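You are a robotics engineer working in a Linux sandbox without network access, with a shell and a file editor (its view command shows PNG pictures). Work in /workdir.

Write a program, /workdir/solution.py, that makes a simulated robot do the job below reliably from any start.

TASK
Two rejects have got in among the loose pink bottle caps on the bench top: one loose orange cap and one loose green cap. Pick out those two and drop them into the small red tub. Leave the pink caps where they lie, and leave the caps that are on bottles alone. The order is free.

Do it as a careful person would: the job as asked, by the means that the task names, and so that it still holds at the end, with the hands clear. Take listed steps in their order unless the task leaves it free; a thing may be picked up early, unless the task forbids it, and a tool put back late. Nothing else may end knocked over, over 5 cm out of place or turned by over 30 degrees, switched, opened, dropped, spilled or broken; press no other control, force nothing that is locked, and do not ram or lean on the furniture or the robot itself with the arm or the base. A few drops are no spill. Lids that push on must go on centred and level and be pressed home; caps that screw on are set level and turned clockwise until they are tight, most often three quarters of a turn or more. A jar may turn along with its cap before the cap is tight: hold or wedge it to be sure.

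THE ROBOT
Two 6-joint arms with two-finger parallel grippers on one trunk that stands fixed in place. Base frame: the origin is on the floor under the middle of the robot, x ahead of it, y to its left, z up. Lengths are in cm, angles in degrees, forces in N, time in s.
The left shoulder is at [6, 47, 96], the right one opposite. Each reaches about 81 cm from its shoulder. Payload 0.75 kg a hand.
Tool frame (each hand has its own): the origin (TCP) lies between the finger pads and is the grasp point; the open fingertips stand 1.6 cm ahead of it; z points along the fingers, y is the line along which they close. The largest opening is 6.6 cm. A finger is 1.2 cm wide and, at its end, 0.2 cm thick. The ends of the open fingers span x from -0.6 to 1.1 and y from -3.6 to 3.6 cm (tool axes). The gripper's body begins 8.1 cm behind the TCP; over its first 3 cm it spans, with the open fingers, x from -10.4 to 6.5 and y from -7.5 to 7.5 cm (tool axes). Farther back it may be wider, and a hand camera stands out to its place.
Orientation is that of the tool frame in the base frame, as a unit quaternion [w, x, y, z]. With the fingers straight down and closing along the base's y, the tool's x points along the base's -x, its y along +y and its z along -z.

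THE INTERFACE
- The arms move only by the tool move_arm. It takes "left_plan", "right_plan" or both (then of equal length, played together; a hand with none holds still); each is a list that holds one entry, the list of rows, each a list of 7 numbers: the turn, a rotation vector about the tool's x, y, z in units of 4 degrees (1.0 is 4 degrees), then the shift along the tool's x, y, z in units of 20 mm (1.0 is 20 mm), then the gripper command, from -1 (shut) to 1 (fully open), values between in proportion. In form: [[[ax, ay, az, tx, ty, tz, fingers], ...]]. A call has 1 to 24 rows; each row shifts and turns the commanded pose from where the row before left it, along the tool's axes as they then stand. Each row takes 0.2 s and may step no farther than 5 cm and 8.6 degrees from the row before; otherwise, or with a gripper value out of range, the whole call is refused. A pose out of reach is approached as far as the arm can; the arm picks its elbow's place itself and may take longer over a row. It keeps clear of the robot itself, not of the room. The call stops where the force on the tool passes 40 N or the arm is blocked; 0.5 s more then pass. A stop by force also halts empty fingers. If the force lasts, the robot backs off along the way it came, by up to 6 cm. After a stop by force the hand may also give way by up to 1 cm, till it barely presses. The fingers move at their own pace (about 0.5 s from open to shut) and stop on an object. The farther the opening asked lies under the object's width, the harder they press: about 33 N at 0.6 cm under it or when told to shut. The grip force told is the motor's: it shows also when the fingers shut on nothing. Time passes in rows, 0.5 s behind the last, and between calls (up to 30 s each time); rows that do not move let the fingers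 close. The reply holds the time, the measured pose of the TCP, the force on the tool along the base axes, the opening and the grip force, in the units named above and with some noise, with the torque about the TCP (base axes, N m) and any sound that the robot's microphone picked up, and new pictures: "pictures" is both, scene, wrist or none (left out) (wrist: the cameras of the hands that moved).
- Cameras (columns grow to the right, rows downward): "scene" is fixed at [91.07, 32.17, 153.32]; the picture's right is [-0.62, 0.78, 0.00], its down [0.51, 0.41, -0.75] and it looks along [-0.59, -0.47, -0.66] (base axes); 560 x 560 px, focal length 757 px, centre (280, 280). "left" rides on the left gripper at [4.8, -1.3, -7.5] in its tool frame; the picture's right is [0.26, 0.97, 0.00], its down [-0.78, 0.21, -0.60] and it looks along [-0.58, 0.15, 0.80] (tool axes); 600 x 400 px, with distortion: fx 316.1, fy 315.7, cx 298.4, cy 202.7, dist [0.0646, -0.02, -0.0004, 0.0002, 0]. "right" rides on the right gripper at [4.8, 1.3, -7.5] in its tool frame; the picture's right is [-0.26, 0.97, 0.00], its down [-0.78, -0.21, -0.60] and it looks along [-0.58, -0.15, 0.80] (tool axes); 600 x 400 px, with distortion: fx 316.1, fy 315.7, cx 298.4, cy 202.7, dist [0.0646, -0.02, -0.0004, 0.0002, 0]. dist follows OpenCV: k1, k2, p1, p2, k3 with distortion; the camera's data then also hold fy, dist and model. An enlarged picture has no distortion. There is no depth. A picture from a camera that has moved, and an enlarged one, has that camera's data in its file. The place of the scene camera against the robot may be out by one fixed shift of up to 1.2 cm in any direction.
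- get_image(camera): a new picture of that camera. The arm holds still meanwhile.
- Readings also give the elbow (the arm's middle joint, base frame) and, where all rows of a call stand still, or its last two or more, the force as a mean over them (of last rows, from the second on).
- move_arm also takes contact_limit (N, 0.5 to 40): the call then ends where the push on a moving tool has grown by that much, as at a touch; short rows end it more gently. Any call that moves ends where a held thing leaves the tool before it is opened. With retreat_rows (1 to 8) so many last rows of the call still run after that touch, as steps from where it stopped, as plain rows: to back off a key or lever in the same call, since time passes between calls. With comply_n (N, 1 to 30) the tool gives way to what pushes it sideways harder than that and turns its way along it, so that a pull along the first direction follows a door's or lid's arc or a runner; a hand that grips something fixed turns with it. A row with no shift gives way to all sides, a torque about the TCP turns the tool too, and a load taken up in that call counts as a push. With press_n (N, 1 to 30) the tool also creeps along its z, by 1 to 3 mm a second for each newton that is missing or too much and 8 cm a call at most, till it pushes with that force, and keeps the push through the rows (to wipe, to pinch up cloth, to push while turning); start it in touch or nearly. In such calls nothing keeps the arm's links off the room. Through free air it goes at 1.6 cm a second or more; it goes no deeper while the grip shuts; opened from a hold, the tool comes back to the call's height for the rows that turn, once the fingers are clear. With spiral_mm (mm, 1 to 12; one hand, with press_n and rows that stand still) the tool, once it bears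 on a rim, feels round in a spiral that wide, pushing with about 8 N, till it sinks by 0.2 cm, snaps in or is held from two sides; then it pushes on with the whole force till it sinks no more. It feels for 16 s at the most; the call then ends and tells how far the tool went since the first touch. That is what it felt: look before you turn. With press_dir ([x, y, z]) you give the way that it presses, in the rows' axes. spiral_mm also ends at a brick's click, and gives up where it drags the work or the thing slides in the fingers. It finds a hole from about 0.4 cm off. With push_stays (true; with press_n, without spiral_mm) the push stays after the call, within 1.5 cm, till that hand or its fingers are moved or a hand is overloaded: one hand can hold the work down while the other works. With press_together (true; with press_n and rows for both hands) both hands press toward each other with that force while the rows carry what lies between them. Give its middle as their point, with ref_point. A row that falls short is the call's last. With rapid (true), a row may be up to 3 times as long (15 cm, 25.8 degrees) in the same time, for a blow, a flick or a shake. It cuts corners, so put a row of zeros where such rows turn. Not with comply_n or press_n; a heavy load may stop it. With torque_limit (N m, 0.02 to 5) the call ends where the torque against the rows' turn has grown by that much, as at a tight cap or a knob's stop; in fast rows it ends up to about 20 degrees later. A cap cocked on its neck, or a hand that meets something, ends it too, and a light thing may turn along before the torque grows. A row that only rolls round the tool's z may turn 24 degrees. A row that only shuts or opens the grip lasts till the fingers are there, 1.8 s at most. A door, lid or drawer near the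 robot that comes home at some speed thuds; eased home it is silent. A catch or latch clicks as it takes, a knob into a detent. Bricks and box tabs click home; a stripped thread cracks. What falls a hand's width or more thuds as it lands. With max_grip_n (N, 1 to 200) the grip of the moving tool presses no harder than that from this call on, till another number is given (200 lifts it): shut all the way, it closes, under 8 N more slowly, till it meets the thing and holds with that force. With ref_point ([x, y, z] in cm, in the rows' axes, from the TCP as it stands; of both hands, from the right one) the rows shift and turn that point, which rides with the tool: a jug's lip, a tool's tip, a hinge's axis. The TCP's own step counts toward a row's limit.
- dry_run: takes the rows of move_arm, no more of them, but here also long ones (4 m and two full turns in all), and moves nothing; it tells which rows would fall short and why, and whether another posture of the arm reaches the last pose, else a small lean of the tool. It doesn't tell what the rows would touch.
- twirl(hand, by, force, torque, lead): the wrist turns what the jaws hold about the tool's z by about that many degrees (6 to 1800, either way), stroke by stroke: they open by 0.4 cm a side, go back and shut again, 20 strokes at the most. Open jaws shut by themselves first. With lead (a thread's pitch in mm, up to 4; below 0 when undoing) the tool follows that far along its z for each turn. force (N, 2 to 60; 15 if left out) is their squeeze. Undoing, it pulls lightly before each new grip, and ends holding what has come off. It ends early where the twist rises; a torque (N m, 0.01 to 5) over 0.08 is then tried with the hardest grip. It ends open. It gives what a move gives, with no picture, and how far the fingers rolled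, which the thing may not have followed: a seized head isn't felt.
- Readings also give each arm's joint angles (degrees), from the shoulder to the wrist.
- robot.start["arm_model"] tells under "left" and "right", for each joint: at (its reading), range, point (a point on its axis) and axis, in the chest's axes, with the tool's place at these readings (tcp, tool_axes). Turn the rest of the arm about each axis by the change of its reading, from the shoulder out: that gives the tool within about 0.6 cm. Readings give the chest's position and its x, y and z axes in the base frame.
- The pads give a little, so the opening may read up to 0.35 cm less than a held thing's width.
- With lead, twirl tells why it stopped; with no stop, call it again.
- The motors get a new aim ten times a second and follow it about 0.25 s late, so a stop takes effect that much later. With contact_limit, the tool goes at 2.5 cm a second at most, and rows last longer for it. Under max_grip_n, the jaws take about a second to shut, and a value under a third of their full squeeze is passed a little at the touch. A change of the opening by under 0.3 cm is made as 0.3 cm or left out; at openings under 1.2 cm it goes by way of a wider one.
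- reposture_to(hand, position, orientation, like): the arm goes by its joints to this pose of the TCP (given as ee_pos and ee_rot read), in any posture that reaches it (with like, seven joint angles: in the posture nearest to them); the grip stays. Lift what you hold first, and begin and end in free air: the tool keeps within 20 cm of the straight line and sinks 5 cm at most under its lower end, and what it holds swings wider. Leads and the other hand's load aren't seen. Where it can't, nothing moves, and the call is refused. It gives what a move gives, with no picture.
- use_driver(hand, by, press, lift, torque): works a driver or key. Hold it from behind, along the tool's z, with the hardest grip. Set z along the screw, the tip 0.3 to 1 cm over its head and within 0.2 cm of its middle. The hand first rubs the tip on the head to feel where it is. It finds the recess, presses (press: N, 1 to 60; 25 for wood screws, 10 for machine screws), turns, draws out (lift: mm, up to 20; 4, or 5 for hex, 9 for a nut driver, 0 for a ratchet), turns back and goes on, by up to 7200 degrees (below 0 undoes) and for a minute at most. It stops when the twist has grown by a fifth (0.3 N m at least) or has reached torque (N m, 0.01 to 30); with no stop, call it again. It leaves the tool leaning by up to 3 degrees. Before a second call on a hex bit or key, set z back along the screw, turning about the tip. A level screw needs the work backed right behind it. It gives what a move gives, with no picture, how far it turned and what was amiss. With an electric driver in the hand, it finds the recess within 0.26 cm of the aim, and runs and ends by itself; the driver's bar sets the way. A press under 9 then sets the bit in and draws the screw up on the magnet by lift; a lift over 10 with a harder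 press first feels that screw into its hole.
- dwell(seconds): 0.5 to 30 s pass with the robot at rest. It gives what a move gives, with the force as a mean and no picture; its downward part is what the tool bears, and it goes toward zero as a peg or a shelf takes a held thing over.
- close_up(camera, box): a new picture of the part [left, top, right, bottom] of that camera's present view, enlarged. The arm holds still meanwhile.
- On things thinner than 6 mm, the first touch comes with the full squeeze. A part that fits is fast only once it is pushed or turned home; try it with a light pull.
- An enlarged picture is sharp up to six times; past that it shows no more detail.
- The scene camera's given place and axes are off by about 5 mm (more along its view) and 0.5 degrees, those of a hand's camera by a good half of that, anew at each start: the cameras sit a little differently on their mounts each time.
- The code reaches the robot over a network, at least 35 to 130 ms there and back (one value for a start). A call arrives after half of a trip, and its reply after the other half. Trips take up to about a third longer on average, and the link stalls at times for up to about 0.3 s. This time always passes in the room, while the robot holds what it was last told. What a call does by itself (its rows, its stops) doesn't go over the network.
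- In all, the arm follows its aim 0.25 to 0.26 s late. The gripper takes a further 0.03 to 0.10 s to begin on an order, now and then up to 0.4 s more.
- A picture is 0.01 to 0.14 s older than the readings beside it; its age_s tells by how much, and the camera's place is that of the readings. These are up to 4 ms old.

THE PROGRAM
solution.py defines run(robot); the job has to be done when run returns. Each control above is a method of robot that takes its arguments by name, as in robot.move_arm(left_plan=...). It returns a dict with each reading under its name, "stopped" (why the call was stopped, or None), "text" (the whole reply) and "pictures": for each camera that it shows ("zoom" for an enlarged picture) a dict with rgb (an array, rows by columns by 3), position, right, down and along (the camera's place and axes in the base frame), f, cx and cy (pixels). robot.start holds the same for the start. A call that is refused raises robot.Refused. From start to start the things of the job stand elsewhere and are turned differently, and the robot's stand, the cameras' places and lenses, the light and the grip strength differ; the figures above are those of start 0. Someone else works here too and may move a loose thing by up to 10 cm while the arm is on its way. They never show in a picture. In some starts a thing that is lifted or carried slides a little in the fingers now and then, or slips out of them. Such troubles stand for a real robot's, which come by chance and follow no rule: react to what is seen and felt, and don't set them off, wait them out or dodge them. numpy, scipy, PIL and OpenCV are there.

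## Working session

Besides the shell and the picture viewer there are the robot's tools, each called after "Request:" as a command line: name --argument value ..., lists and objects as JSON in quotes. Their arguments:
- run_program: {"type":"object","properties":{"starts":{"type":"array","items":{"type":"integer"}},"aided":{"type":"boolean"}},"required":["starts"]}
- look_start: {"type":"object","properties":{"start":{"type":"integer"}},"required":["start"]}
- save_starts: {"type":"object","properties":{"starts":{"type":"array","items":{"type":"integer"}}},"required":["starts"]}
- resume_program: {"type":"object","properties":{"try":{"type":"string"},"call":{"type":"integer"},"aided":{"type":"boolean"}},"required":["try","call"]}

Start 0 reads:
t: 0.0
left_ee_pos: [27.44, 9.58, 112.5]
left_ee_rot: [-0.002, -0.001, 1.0, 0.007]
left_wrist_force: [-1.0, 0.4, -0.6]
left_moment: [0.02, -0.03, -0.02]
left_gripper_width: 6.59
left_grip_force: 0.0
left_joint angles: [60.3, 18.3, 0.0, 52.6, -0.2, 110.0, 60.2]
left_elbow: [13.49, 33.91, 122.61]
right_ee_pos: [30.94, -17.27, 112.69]
right_ee_rot: [-0.002, 0.001, 1.0, -0.003]
right_wrist_force: [0.4, -0.2, -0.4]
right_moment: [0.03, 0.03, 0.01]
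right_gripper_width: 6.59
right_grip_force: 0.1
right_joint angles: [50.0, 7.9, 0.0, 67.1, -0.1, 105.5, 50.1]
right_elbow: [12.4, -39.3, 124.92]
chest position: [-0.01, -0.0, 96.01]
chest axes: [[1.0, -0.0002, 0.0], [0.0002, 1.0, 0.0], [0.0, 0.0, 1.0]]
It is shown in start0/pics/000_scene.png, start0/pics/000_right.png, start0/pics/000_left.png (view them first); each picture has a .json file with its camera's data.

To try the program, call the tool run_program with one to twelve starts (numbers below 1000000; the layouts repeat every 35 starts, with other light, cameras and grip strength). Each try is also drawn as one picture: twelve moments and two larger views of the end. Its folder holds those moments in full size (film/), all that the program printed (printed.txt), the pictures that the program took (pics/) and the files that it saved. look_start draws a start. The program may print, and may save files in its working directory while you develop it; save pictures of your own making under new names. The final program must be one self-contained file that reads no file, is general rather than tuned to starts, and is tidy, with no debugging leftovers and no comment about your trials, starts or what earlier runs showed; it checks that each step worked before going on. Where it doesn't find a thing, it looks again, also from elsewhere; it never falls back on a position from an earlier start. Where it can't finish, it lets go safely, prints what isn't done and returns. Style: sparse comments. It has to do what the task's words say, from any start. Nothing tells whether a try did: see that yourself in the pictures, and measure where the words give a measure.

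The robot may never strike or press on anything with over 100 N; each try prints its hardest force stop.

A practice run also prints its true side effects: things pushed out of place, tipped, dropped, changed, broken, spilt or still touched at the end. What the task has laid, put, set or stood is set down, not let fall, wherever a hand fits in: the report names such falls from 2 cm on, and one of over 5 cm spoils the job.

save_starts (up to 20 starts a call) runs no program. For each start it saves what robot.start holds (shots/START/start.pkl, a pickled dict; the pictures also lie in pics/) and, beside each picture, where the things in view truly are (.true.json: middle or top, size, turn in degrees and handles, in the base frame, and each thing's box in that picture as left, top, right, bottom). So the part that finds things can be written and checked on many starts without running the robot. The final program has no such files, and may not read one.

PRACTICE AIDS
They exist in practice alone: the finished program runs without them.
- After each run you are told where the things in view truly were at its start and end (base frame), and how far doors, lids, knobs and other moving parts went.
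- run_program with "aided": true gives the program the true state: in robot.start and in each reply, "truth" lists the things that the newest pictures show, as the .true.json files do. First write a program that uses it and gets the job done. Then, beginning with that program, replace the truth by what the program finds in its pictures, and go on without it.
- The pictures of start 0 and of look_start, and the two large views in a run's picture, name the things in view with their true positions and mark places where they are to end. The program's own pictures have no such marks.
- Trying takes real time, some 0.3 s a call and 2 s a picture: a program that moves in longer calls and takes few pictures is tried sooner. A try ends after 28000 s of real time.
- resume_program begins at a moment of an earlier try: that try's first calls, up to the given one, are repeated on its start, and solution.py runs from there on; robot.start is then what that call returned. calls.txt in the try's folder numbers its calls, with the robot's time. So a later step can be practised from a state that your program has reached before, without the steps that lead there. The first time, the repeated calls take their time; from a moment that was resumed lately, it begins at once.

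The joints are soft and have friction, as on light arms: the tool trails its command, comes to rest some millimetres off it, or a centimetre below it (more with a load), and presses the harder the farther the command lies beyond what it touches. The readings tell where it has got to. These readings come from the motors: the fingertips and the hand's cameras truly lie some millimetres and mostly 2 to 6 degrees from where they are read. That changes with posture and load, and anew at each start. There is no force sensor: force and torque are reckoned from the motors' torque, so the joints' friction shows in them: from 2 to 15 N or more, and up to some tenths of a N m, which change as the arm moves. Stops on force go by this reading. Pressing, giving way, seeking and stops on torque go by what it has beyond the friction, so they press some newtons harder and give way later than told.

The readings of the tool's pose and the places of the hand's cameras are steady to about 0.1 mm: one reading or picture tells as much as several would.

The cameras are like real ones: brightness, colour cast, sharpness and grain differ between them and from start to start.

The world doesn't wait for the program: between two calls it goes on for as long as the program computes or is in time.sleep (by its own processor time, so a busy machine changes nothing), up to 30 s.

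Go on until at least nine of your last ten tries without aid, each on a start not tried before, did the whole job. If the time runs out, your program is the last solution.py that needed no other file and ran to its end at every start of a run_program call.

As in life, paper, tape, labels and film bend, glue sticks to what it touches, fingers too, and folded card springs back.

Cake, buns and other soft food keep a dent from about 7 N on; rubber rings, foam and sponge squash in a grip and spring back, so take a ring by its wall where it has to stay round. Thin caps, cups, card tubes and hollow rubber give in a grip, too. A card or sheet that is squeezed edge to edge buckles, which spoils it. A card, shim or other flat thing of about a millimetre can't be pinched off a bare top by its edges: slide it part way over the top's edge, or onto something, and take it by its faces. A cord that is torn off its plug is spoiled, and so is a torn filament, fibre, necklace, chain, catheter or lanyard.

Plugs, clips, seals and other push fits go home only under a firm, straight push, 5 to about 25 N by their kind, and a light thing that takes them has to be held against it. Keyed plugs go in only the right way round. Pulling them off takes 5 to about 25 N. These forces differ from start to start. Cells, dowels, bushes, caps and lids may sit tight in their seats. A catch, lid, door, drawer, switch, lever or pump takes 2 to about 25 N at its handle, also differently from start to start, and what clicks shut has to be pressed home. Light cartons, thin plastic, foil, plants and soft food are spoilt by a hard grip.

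```bash
cd /workdir; ls -laR . | head -50; cat start0/pics/*.json; nproc; free -g; python3 -c "import cv2, scipy, numpy; print(cv2.__version__, scipy.__version__, numpy.__version__)"
```

```text
.:
total 16
drwxr-xr-x  4 agent agent 4096 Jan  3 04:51 .
drwxr-xr-x 22 root  root  4096 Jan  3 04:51 ..
drwxr-xr-x  2 agent agent 4096 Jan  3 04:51 pics
drwxr-xr-x  3 agent agent 4096 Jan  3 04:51 start0

./pics:
total 8
drwxr-xr-x 2 agent agent 4096 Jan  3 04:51 .
drwxr-xr-x 4 agent agent 4096 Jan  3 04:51 ..

./start0:
total 12
drwxr-xr-x 3 agent agent 4096 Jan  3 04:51 .
drwxr-xr-x 4 agent agent 4096 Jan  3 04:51 ..
drwxr-xr-x 2 agent agent 4096 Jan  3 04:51 pics

./start0/pics:
total 1108
drwxr-xr-x 2 agent agent   4096 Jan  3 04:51 .
drwxr-xr-x 3 agent agent   4096 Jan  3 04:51 ..
-rw-r--r-- 1 agent agent    271 Jan  1  1970 000_left.json
-rw-r--r-- 1 agent agent 334871 Jan  1  1970 000_left.png
-rw-r--r-- 1 agent agent    274 Jan  1  1970 000_right.json
-rw-r--r-- 1 agent agent 347293 Jan  1  1970 000_right.png
-rw-r--r-- 1 agent agent    196 Jan  1  1970 000_scene.json
-rw-r--r-- 1 agent agent 427490 Jan  1  1970 000_scene.png
{"position": [22.56, 8.29, 119.88], "right": [-0.2565, 0.9664, 0.015], "down": [0.7774, 0.1971, 0.5973], "along": [0.5743, 0.1649, -0.8018], "f": 316.1, "cx": 298.4, "cy": 202.7, "fy": 315.7, "dist": [0.0646, -0.02, -0.0004, 0.0002, 0], "model": "radial", "age_s": 0.029}{"position": [26.06, -15.86, 120.22], "right": [0.258, 0.9661, -0.0058], "down": [0.7772, -0.2039, 0.5954], "along": [0.574, -0.1581, -0.8035], "f": 316.1, "cx": 298.4, "cy": 202.7, "fy": 315.7, "dist": [0.0646, -0.02, -0.0004, 0.0002, 0], "model": "radial", "age_s": 0.035}{"position": [91.07, 32.17, 153.32], "right": [-0.6228, 0.7824, 0.0], "down": [0.5137, 0.4089, -0.7543], "along":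 [-0.5901, -0.4697, -0.6566], "f": 756.8, "cx": 280.0, "cy": 280.0, "age_s": 0.041}2
               total        used        free      shared  buff/cache   available
Mem:               3           0           3           0           0           3
Swap:              0           0           0
4.12.0 1.16.1 2.3.5
```

View /workdir/start0/pics/000_scene.png

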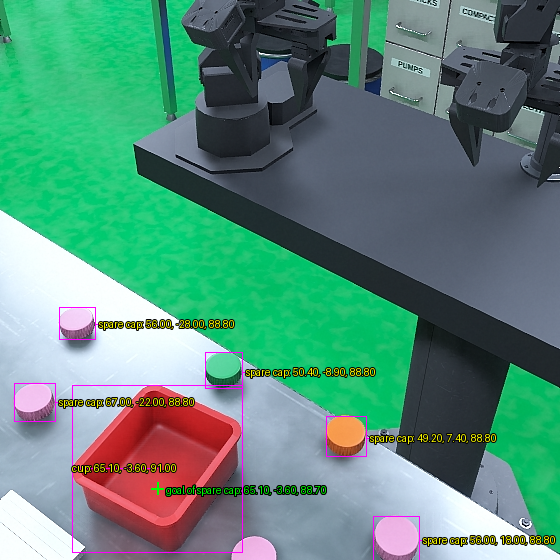

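View /workdir/start0/pics/000_right.png

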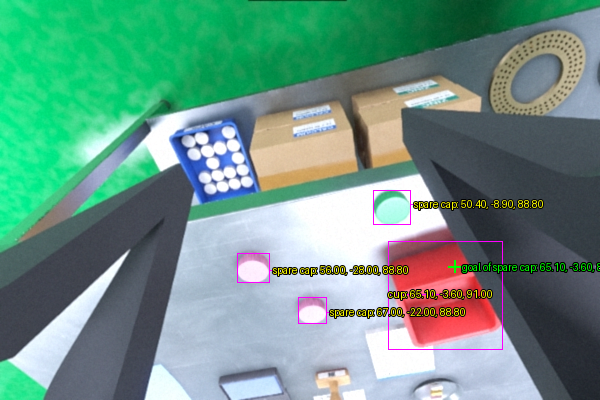

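View /workdir/start0/pics/000_left.png

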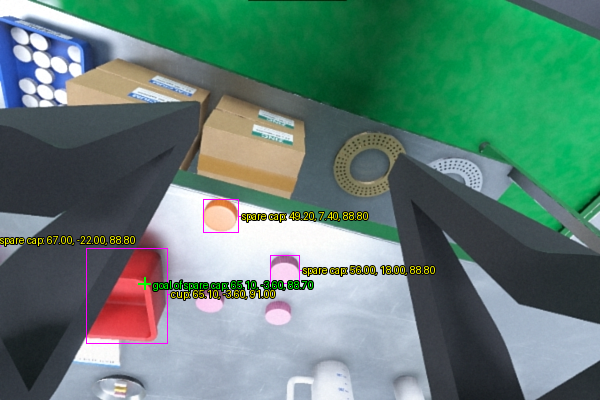

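Request:
save_starts --starts '[0,1,2,3,4,5,6,7,8,9,10,11,12,13,14,15,16,17,18,19]'

```text
shots/0: start.pkl, pics/000_scene.true.json, pics/000_right.true.json, pics/000_left.true.json
shots/1: start.pkl, pics/000_scene.true.json, pics/000_right.true.json, pics/000_left.true.json
shots/2: start.pkl, pics/000_scene.true.json, pics/000_right.true.json, pics/000_left.true.json
shots/3: start.pkl, pics/000_scene.true.json, pics/000_right.true.json, pics/000_left.true.json
shots/4: start.pkl, pics/000_scene.true.json, pics/000_right.true.json, pics/000_left.true.json
shots/5: start.pkl, pics/000_scene.true.json, pics/000_right.true.json, pics/000_left.true.json
shots/6: start.pkl, pics/000_scene.true.json, pics/000_right.true.json, pics/000_left.true.json
shots/7: start.pkl, pics/000_scene.true.json, pics/000_right.true.json, pics/000_left.true.json
shots/8: start.pkl, pics/000_scene.true.json, pics/000_right.true.json, pics/000_left.true.json
shots/9: start.pkl, pics/000_scene.true.json, pics/000_right.true.json, pics/000_left.true.json
shots/10: start.pkl, pics/000_scene.true.json, pics/000_right.true.json, pics/000_left.true.json
shots/11: start.pkl, pics/000_scene.true.json, pics/000_right.true.json, pics/000_left.true.json
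shots/12: start.pkl, pics/000_scene.true.json, pics/000_right.true.json, pics/000_left.true.json
shots/13: start.pkl, pics/000_scene.true.json, pics/000_right.true.json, pics/000_left.true.json
shots/14: start.pkl, pics/000_scene.true.json, pics/000_right.true.json, pics/000_left.true.json
shots/15: start.pkl, pics/000_scene.true.json, pics/000_right.true.json, pics/000_left.true.json
shots/16: start.pkl, pics/000_scene.true.json, pics/000_right.true.json, pics/000_left.true.json
shots/17: start.pkl, pics/000_scene.true.json, pics/000_right.true.json, pics/000_left.true.json
shots/18: start.pkl, pics/000_scene.true.json, pics/000_right.true.json, pics/000_left.true.json
shots/19: start.pkl, pics/000_scene.true.json, pics/000_right.true.json, pics/000_left.true.json
```

```bash
cd /workdir; ls shots/0 shots/0/pics; cat shots/0/pics/*.true.json; python3 -c "
import pickle
s=pickle.load(open('shots/0/start.pkl','rb'))
for k,v in s.items():
    if k=='pictures':
        for c,p in v.items():
            print(c,{a:(b if a!='rgb' else b.shape) for a,b in p.items()})
    else: print(k,':',v)
"
```

```text
shots/0:
pics
start.pkl

shots/0/pics:
000_left.json
000_left.png
000_left.true.json
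000_right.json
000_right.png
000_right.true.json
000_scene.json
000_scene.png
000_scene.true.json
{"time_s": 0.0, "things": [{"name": "spare cap", "centre": [49.2, 7.4, 88.8], "size": [4.1, 4.1, 1.6], "yaw": 94.0, "tilt": 0, "foot_top_z": [88.0, 89.6], "box": [203, 199, 238, 232]}, {"name": "cup", "centre": [65.1, -3.6, 91.0], "size": [12.2, 11.0, 6.0], "yaw": -170.0, "tilt": 0, "foot_top_z": [88.0, 94.0], "box": [86, 248, 167, 343]}, {"name": "spare cap", "centre": [50.4, -8.9, 88.8], "size": [4.1, 4.1, 1.6], "yaw": -137.0, "tilt": 0, "foot_top_z": [88.0, 89.6]}, {"name": "spare cap", "centre": [56.0, -28.0, 88.8], "size": [4.1, 4.1, 1.6], "yaw": -90.0, "tilt": 0, "foot_top_z": [88.0, 89.6]}, {"name": "spare cap", "centre": [56.0, 18.0, 88.8], "size": [4.1, 4.1, 1.6], "yaw": -90.0, "tilt": 0, "foot_top_z": [88.0, 89.6], "box": [270, 255, 299, 283]}, {"name": "spare cap", "centre": [67.0, -22.0, 88.8], "size": [4.1, 4.1, 1.6], "yaw": -90.0, "tilt": 0, "foot_top_z": [88.0, 89.6], "box": [-15, 250, -2, 275]}]}{"time_s": 0.0, "things": [{"name": "spare cap", "centre": [49.2, 7.4, 88.8], "size": [4.1, 4.1, 1.6], "yaw": 94.0, "tilt": 0, "foot_top_z": [88.0, 89.6]}, {"name": "cup", "centre": [65.1, -3.6, 91.0], "size": [12.2, 11.0, 6.0], "yaw": -170.0, "tilt": 0, "foot_top_z": [88.0, 94.0], "box": [388, 241, 502, 349]}, {"name": "spare cap", "centre": [50.4, -8.9, 88.8], "size": [4.1, 4.1, 1.6], "yaw": -137.0, "tilt": 0, "foot_top_z": [88.0, 89.6], "box": [373, 190, 410, 224]}, {"name": "spare cap", "centre": [56.0, -28.0, 88.8], "size": [4.1, 4.1, 1.6], "yaw": -90.0, "tilt": 0, "foot_top_z": [88.0, 89.6], "box": [237, 253, 269, 282]}, {"name": "spare cap", "centre": [56.0, 18.0, 88.8], "size": [4.1, 4.1, 1.6], "yaw": -90.0, "tilt": 0, "foot_top_z": [88.0, 89.6]}, {"name": "spare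 cap", "centre": [67.0, -22.0, 88.8], "size": [4.1, 4.1, 1.6], "yaw": -90.0, "tilt": 0, "foot_top_z": [88.0, 89.6], "box": [298, 297, 326, 323]}]}{"time_s": 0.0, "things": [{"name": "spare cap", "centre": [49.2, 7.4, 88.8], "size": [4.1, 4.1, 1.6], "yaw": 94.0, "tilt": 0, "foot_top_z": [88.0, 89.6], "box": [326, 416, 366, 456]}, {"name": "cup", "centre": [65.1, -3.6, 91.0], "size": [12.2, 11.0, 6.0], "yaw": -170.0, "tilt": 0, "foot_top_z": [88.0, 94.0], "box": [72, 385, 242, 552]}, {"name": "spare cap", "centre": [50.4, -8.9, 88.8], "size": [4.1, 4.1, 1.6], "yaw": -137.0, "tilt": 0, "foot_top_z": [88.0, 89.6], "box": [205, 352, 242, 388]}, {"name": "spare cap", "centre": [56.0, -28.0, 88.8], "size": [4.1, 4.1, 1.6], "yaw": -90.0, "tilt": 0, "foot_top_z": [88.0, 89.6], "box": [59, 307, 95, 339]}, {"name": "spare cap", "centre": [56.0, 18.0, 88.8], "size": [4.1, 4.1, 1.6], "yaw": -90.0, "tilt": 0, "foot_top_z": [88.0, 89.6], "box": [373, 516, 419, 560]}, {"name": "spare cap", "centre": [67.0, -22.0, 88.8], "size": [4.1, 4.1, 1.6], "yaw": -90.0, "tilt": 0, "foot_top_z": [88.0, 89.6], "box": [14, 383, 55, 421]}]}stopped : None
text : t: 0.0
left_ee_pos: [27.44, 9.58, 112.5]
left_ee_rot: [-0.002, -0.001, 1.0, 0.007]
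left_wrist_force: [-1.0, 0.4, -0.6]
left_moment: [0.02, -0.03, -0.02]
left_gripper_width: 6.59
left_grip_force: 0.0
left_joint angles: [60.3, 18.3, 0.0, 52.6, -0.2, 110.0, 60.2]
left_elbow: [13.49, 33.91, 122.61]
right_ee_pos: [30.94, -17.27, 112.69]
right_ee_rot: [-0.002, 0.001, 1.0, -0.003]
right_wrist_force: [0.4, -0.2, -0.4]
right_moment: [0.03, 0.03, 0.01]
right_gripper_width: 6.59
right_grip_force: 0.1
right_joint angles: [50.0, 7.9, 0.0, 67.1, -0.1, 105.5, 50.1]
right_elbow: [12.4, -39.3, 124.92]
chest position: [-0.01, -0.0, 96.01]
chest axes: [[1.0, -0.0002, 0.0], [0.0002, 1.0, 0.0], [0.0, 0.0, 1.0]]
t : 0.0
left_ee_pos : [27.44, 9.58, 112.5]
left_ee_rot : [-0.002, -0.001, 1.0, 0.007]
left_wrist_force : [-1.0, 0.4, -0.6]
left_moment : [0.02, -0.03, -0.02]
left_gripper_width : 6.59
left_grip_force : 0.0
left_joint angles : [60.3, 18.3, 0.0, 52.6, -0.2, 110.0, 60.2]
left_elbow : [13.49, 33.91, 122.61]
right_ee_pos : [30.94, -17.27, 112.69]
right_ee_rot : [-0.002, 0.001, 1.0, -0.003]
right_wrist_force : [0.4, -0.2, -0.4]
right_moment : [0.03, 0.03, 0.01]
right_gripper_width : 6.59
right_grip_force : 0.1
right_joint angles : [50.0, 7.9, 0.0, 67.1, -0.1, 105.5, 50.1]
right_elbow : [12.4, -39.3, 124.92]
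chest position : [-0.01, -0.0, 96.01]
chest axes : [[1.0, -0.0002, 0.0], [0.0002, 1.0, 0.0], [0.0, 0.0, 1.0]]
scene {'position': array([ 91.07,  32.17, 153.32]), 'right': array([-0.6228,  0.7824,  0.    ]), 'down': array([ 0.5137,  0.4089, -0.7543]), 'along': array([-0.5901, -0.4697, -0.6566]), 'f': 756.8, 'cx': 280.0, 'cy': 280.0, 'age_s': 0.041, 'rgb': (560, 560, 3)}
right {'position': array([ 26.06, -15.86, 120.22]), 'right': array([ 0.258 ,  0.9661, -0.0058]), 'down': array([ 0.7772, -0.2039,  0.5954]), 'along': array([ 0.574 , -0.1581, -0.8035]), 'f': 316.1, 'cx': 298.4, 'cy': 202.7, 'fy': 315.7, 'dist': array([ 0.0646, -0.02  , -0.0004,  0.0002,  0.    ]), 'model': 'radial', 'age_s': 0.035, 'rgb': (400, 600, 3)}
left {'position': array([ 22.56,   8.29, 119.88]), 'right': array([-0.2565,  0.9664,  0.015 ]), 'down': array([0.7774, 0.1971, 0.5973]), 'along': array([ 0.5743,  0.1649, -0.8018]), 'f': 316.1, 'cx': 298.4, 'cy': 202.7, 'fy': 315.7, 'dist': array([ 0.0646, -0.02  , -0.0004,  0.0002,  0.    ]), 'model': 'radial', 'age_s': 0.029, 'rgb': (400, 600, 3)}
arm_model : {'left': {'at': [60.25, 18.26, 0.0, 52.56, -0.18, 109.96, 60.22], 'range': [[-175.0, 175.0], [-104.0, 70.0], [0.0, 0.0], [2.0, 178.0], [-175.0, 175.0], [-105.0, 126.0], [-175.0, 175.0]], 'point': [[6.0, 47.0, -4.8], [6.0, 47.0, 0.0], [6.0, 47.0, 0.0], [13.47, 33.93, 26.62], [22.84, 17.53, 33.2], [27.53, 9.33, 36.48], [27.48, 9.47, 26.01]], 'axis': [[0.0, 0.0, -1.0], [0.8682, 0.4962, 0.0], [0.0, 0.0, 0.0], [0.8682, 0.4962, 0.0], [-0.4686, 0.82, -0.3286], [0.8677, 0.4971, 0.0029], [0.0042, -0.0131, 0.9999]], 'slides': [False, False, False, False, False, False, False], 'tcp': [27.45, 9.59, 16.51], 'tool_axes': [[-1.0, -0.0012, 0.0034], [-0.0012, 0.9999, 0.0131], [-0.0034, 0.0131, -0.9999]]}, 'right': {'at':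 [50.05, 7.88, 0.0, 67.1, -0.06, 105.46, 50.07], 'range': [[-175.0, 175.0], [-104.0, 70.0], [0.0, 0.0], [2.0, 178.0], [-175.0, 175.0], [-105.0, 126.0], [-175.0, 175.0]], 'point': [[6.0, -47.0, -4.81], [6.0, -47.0, 0.0], [6.0, -47.0, 0.0], [12.43, -39.33, 28.9], [24.83, -24.52, 34.08], [31.04, -17.11, 36.67], [30.99, -17.18, 26.2]], 'axis': [[0.0, 0.0, 1.0], [-0.7666, 0.6422, 0.0], [0.0, 0.0, 0.0], [-0.7666, 0.6422, 0.0], [0.6202, 0.7404, 0.2591], [-0.7664, 0.6424, -0.0011], [-0.0041, -0.0066, -1.0]], 'slides': [False, False, False, False, False, False, False], 'tcp': [30.96, -17.25, 16.7], 'tool_axes': [[-1.0, 0.0015, 0.0033], [0.0014, 1.0, -0.0066], [-0.0033, -0.0066, -1.0]]}}
```

```bash
cd /workdir; mkdir -p dev; cat > dev/mont.py <<'E'
import pickle, numpy as np, cv2, sys
def mont(ims, cols, name, scale=1):
    h=max(i.shape[0] for i in ims); w=max(i.shape[1] for i in ims)
    rows=(len(ims)+cols-1)//cols
    M=np.zeros((rows*h,cols*w,3),np.uint8)
    for k,i in enumerate(ims):
        M[k//cols*h:k//cols*h+i.shape[0],k%cols*w:k%cols*w+i.shape[1]]=i
    if scale!=1: M=cv2.resize(M,None,fx=scale,fy=scale,interpolation=cv2.INTER_AREA)
    cv2.imwrite(name,M[:,:,::-1])
if __name__=='__main__':
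    for cam in ('scene','left','right'):
        ims=[]
        for s in range(20):
            im=pickle.load(open(f'shots/{s}/start.pkl','rb'))['pictures'][cam]['rgb'].copy()
            cv2.putText(im,str(s),(5,30),0,1,(255,255,0),2)
            ims.append(im)
        mont(ims,5 if cam=='scene' else 4,f'dev/m_{cam}.png',0.7 if cam=='scene' else 0.8)
E
python3 dev/mont.py
```

```text
(no output)
```

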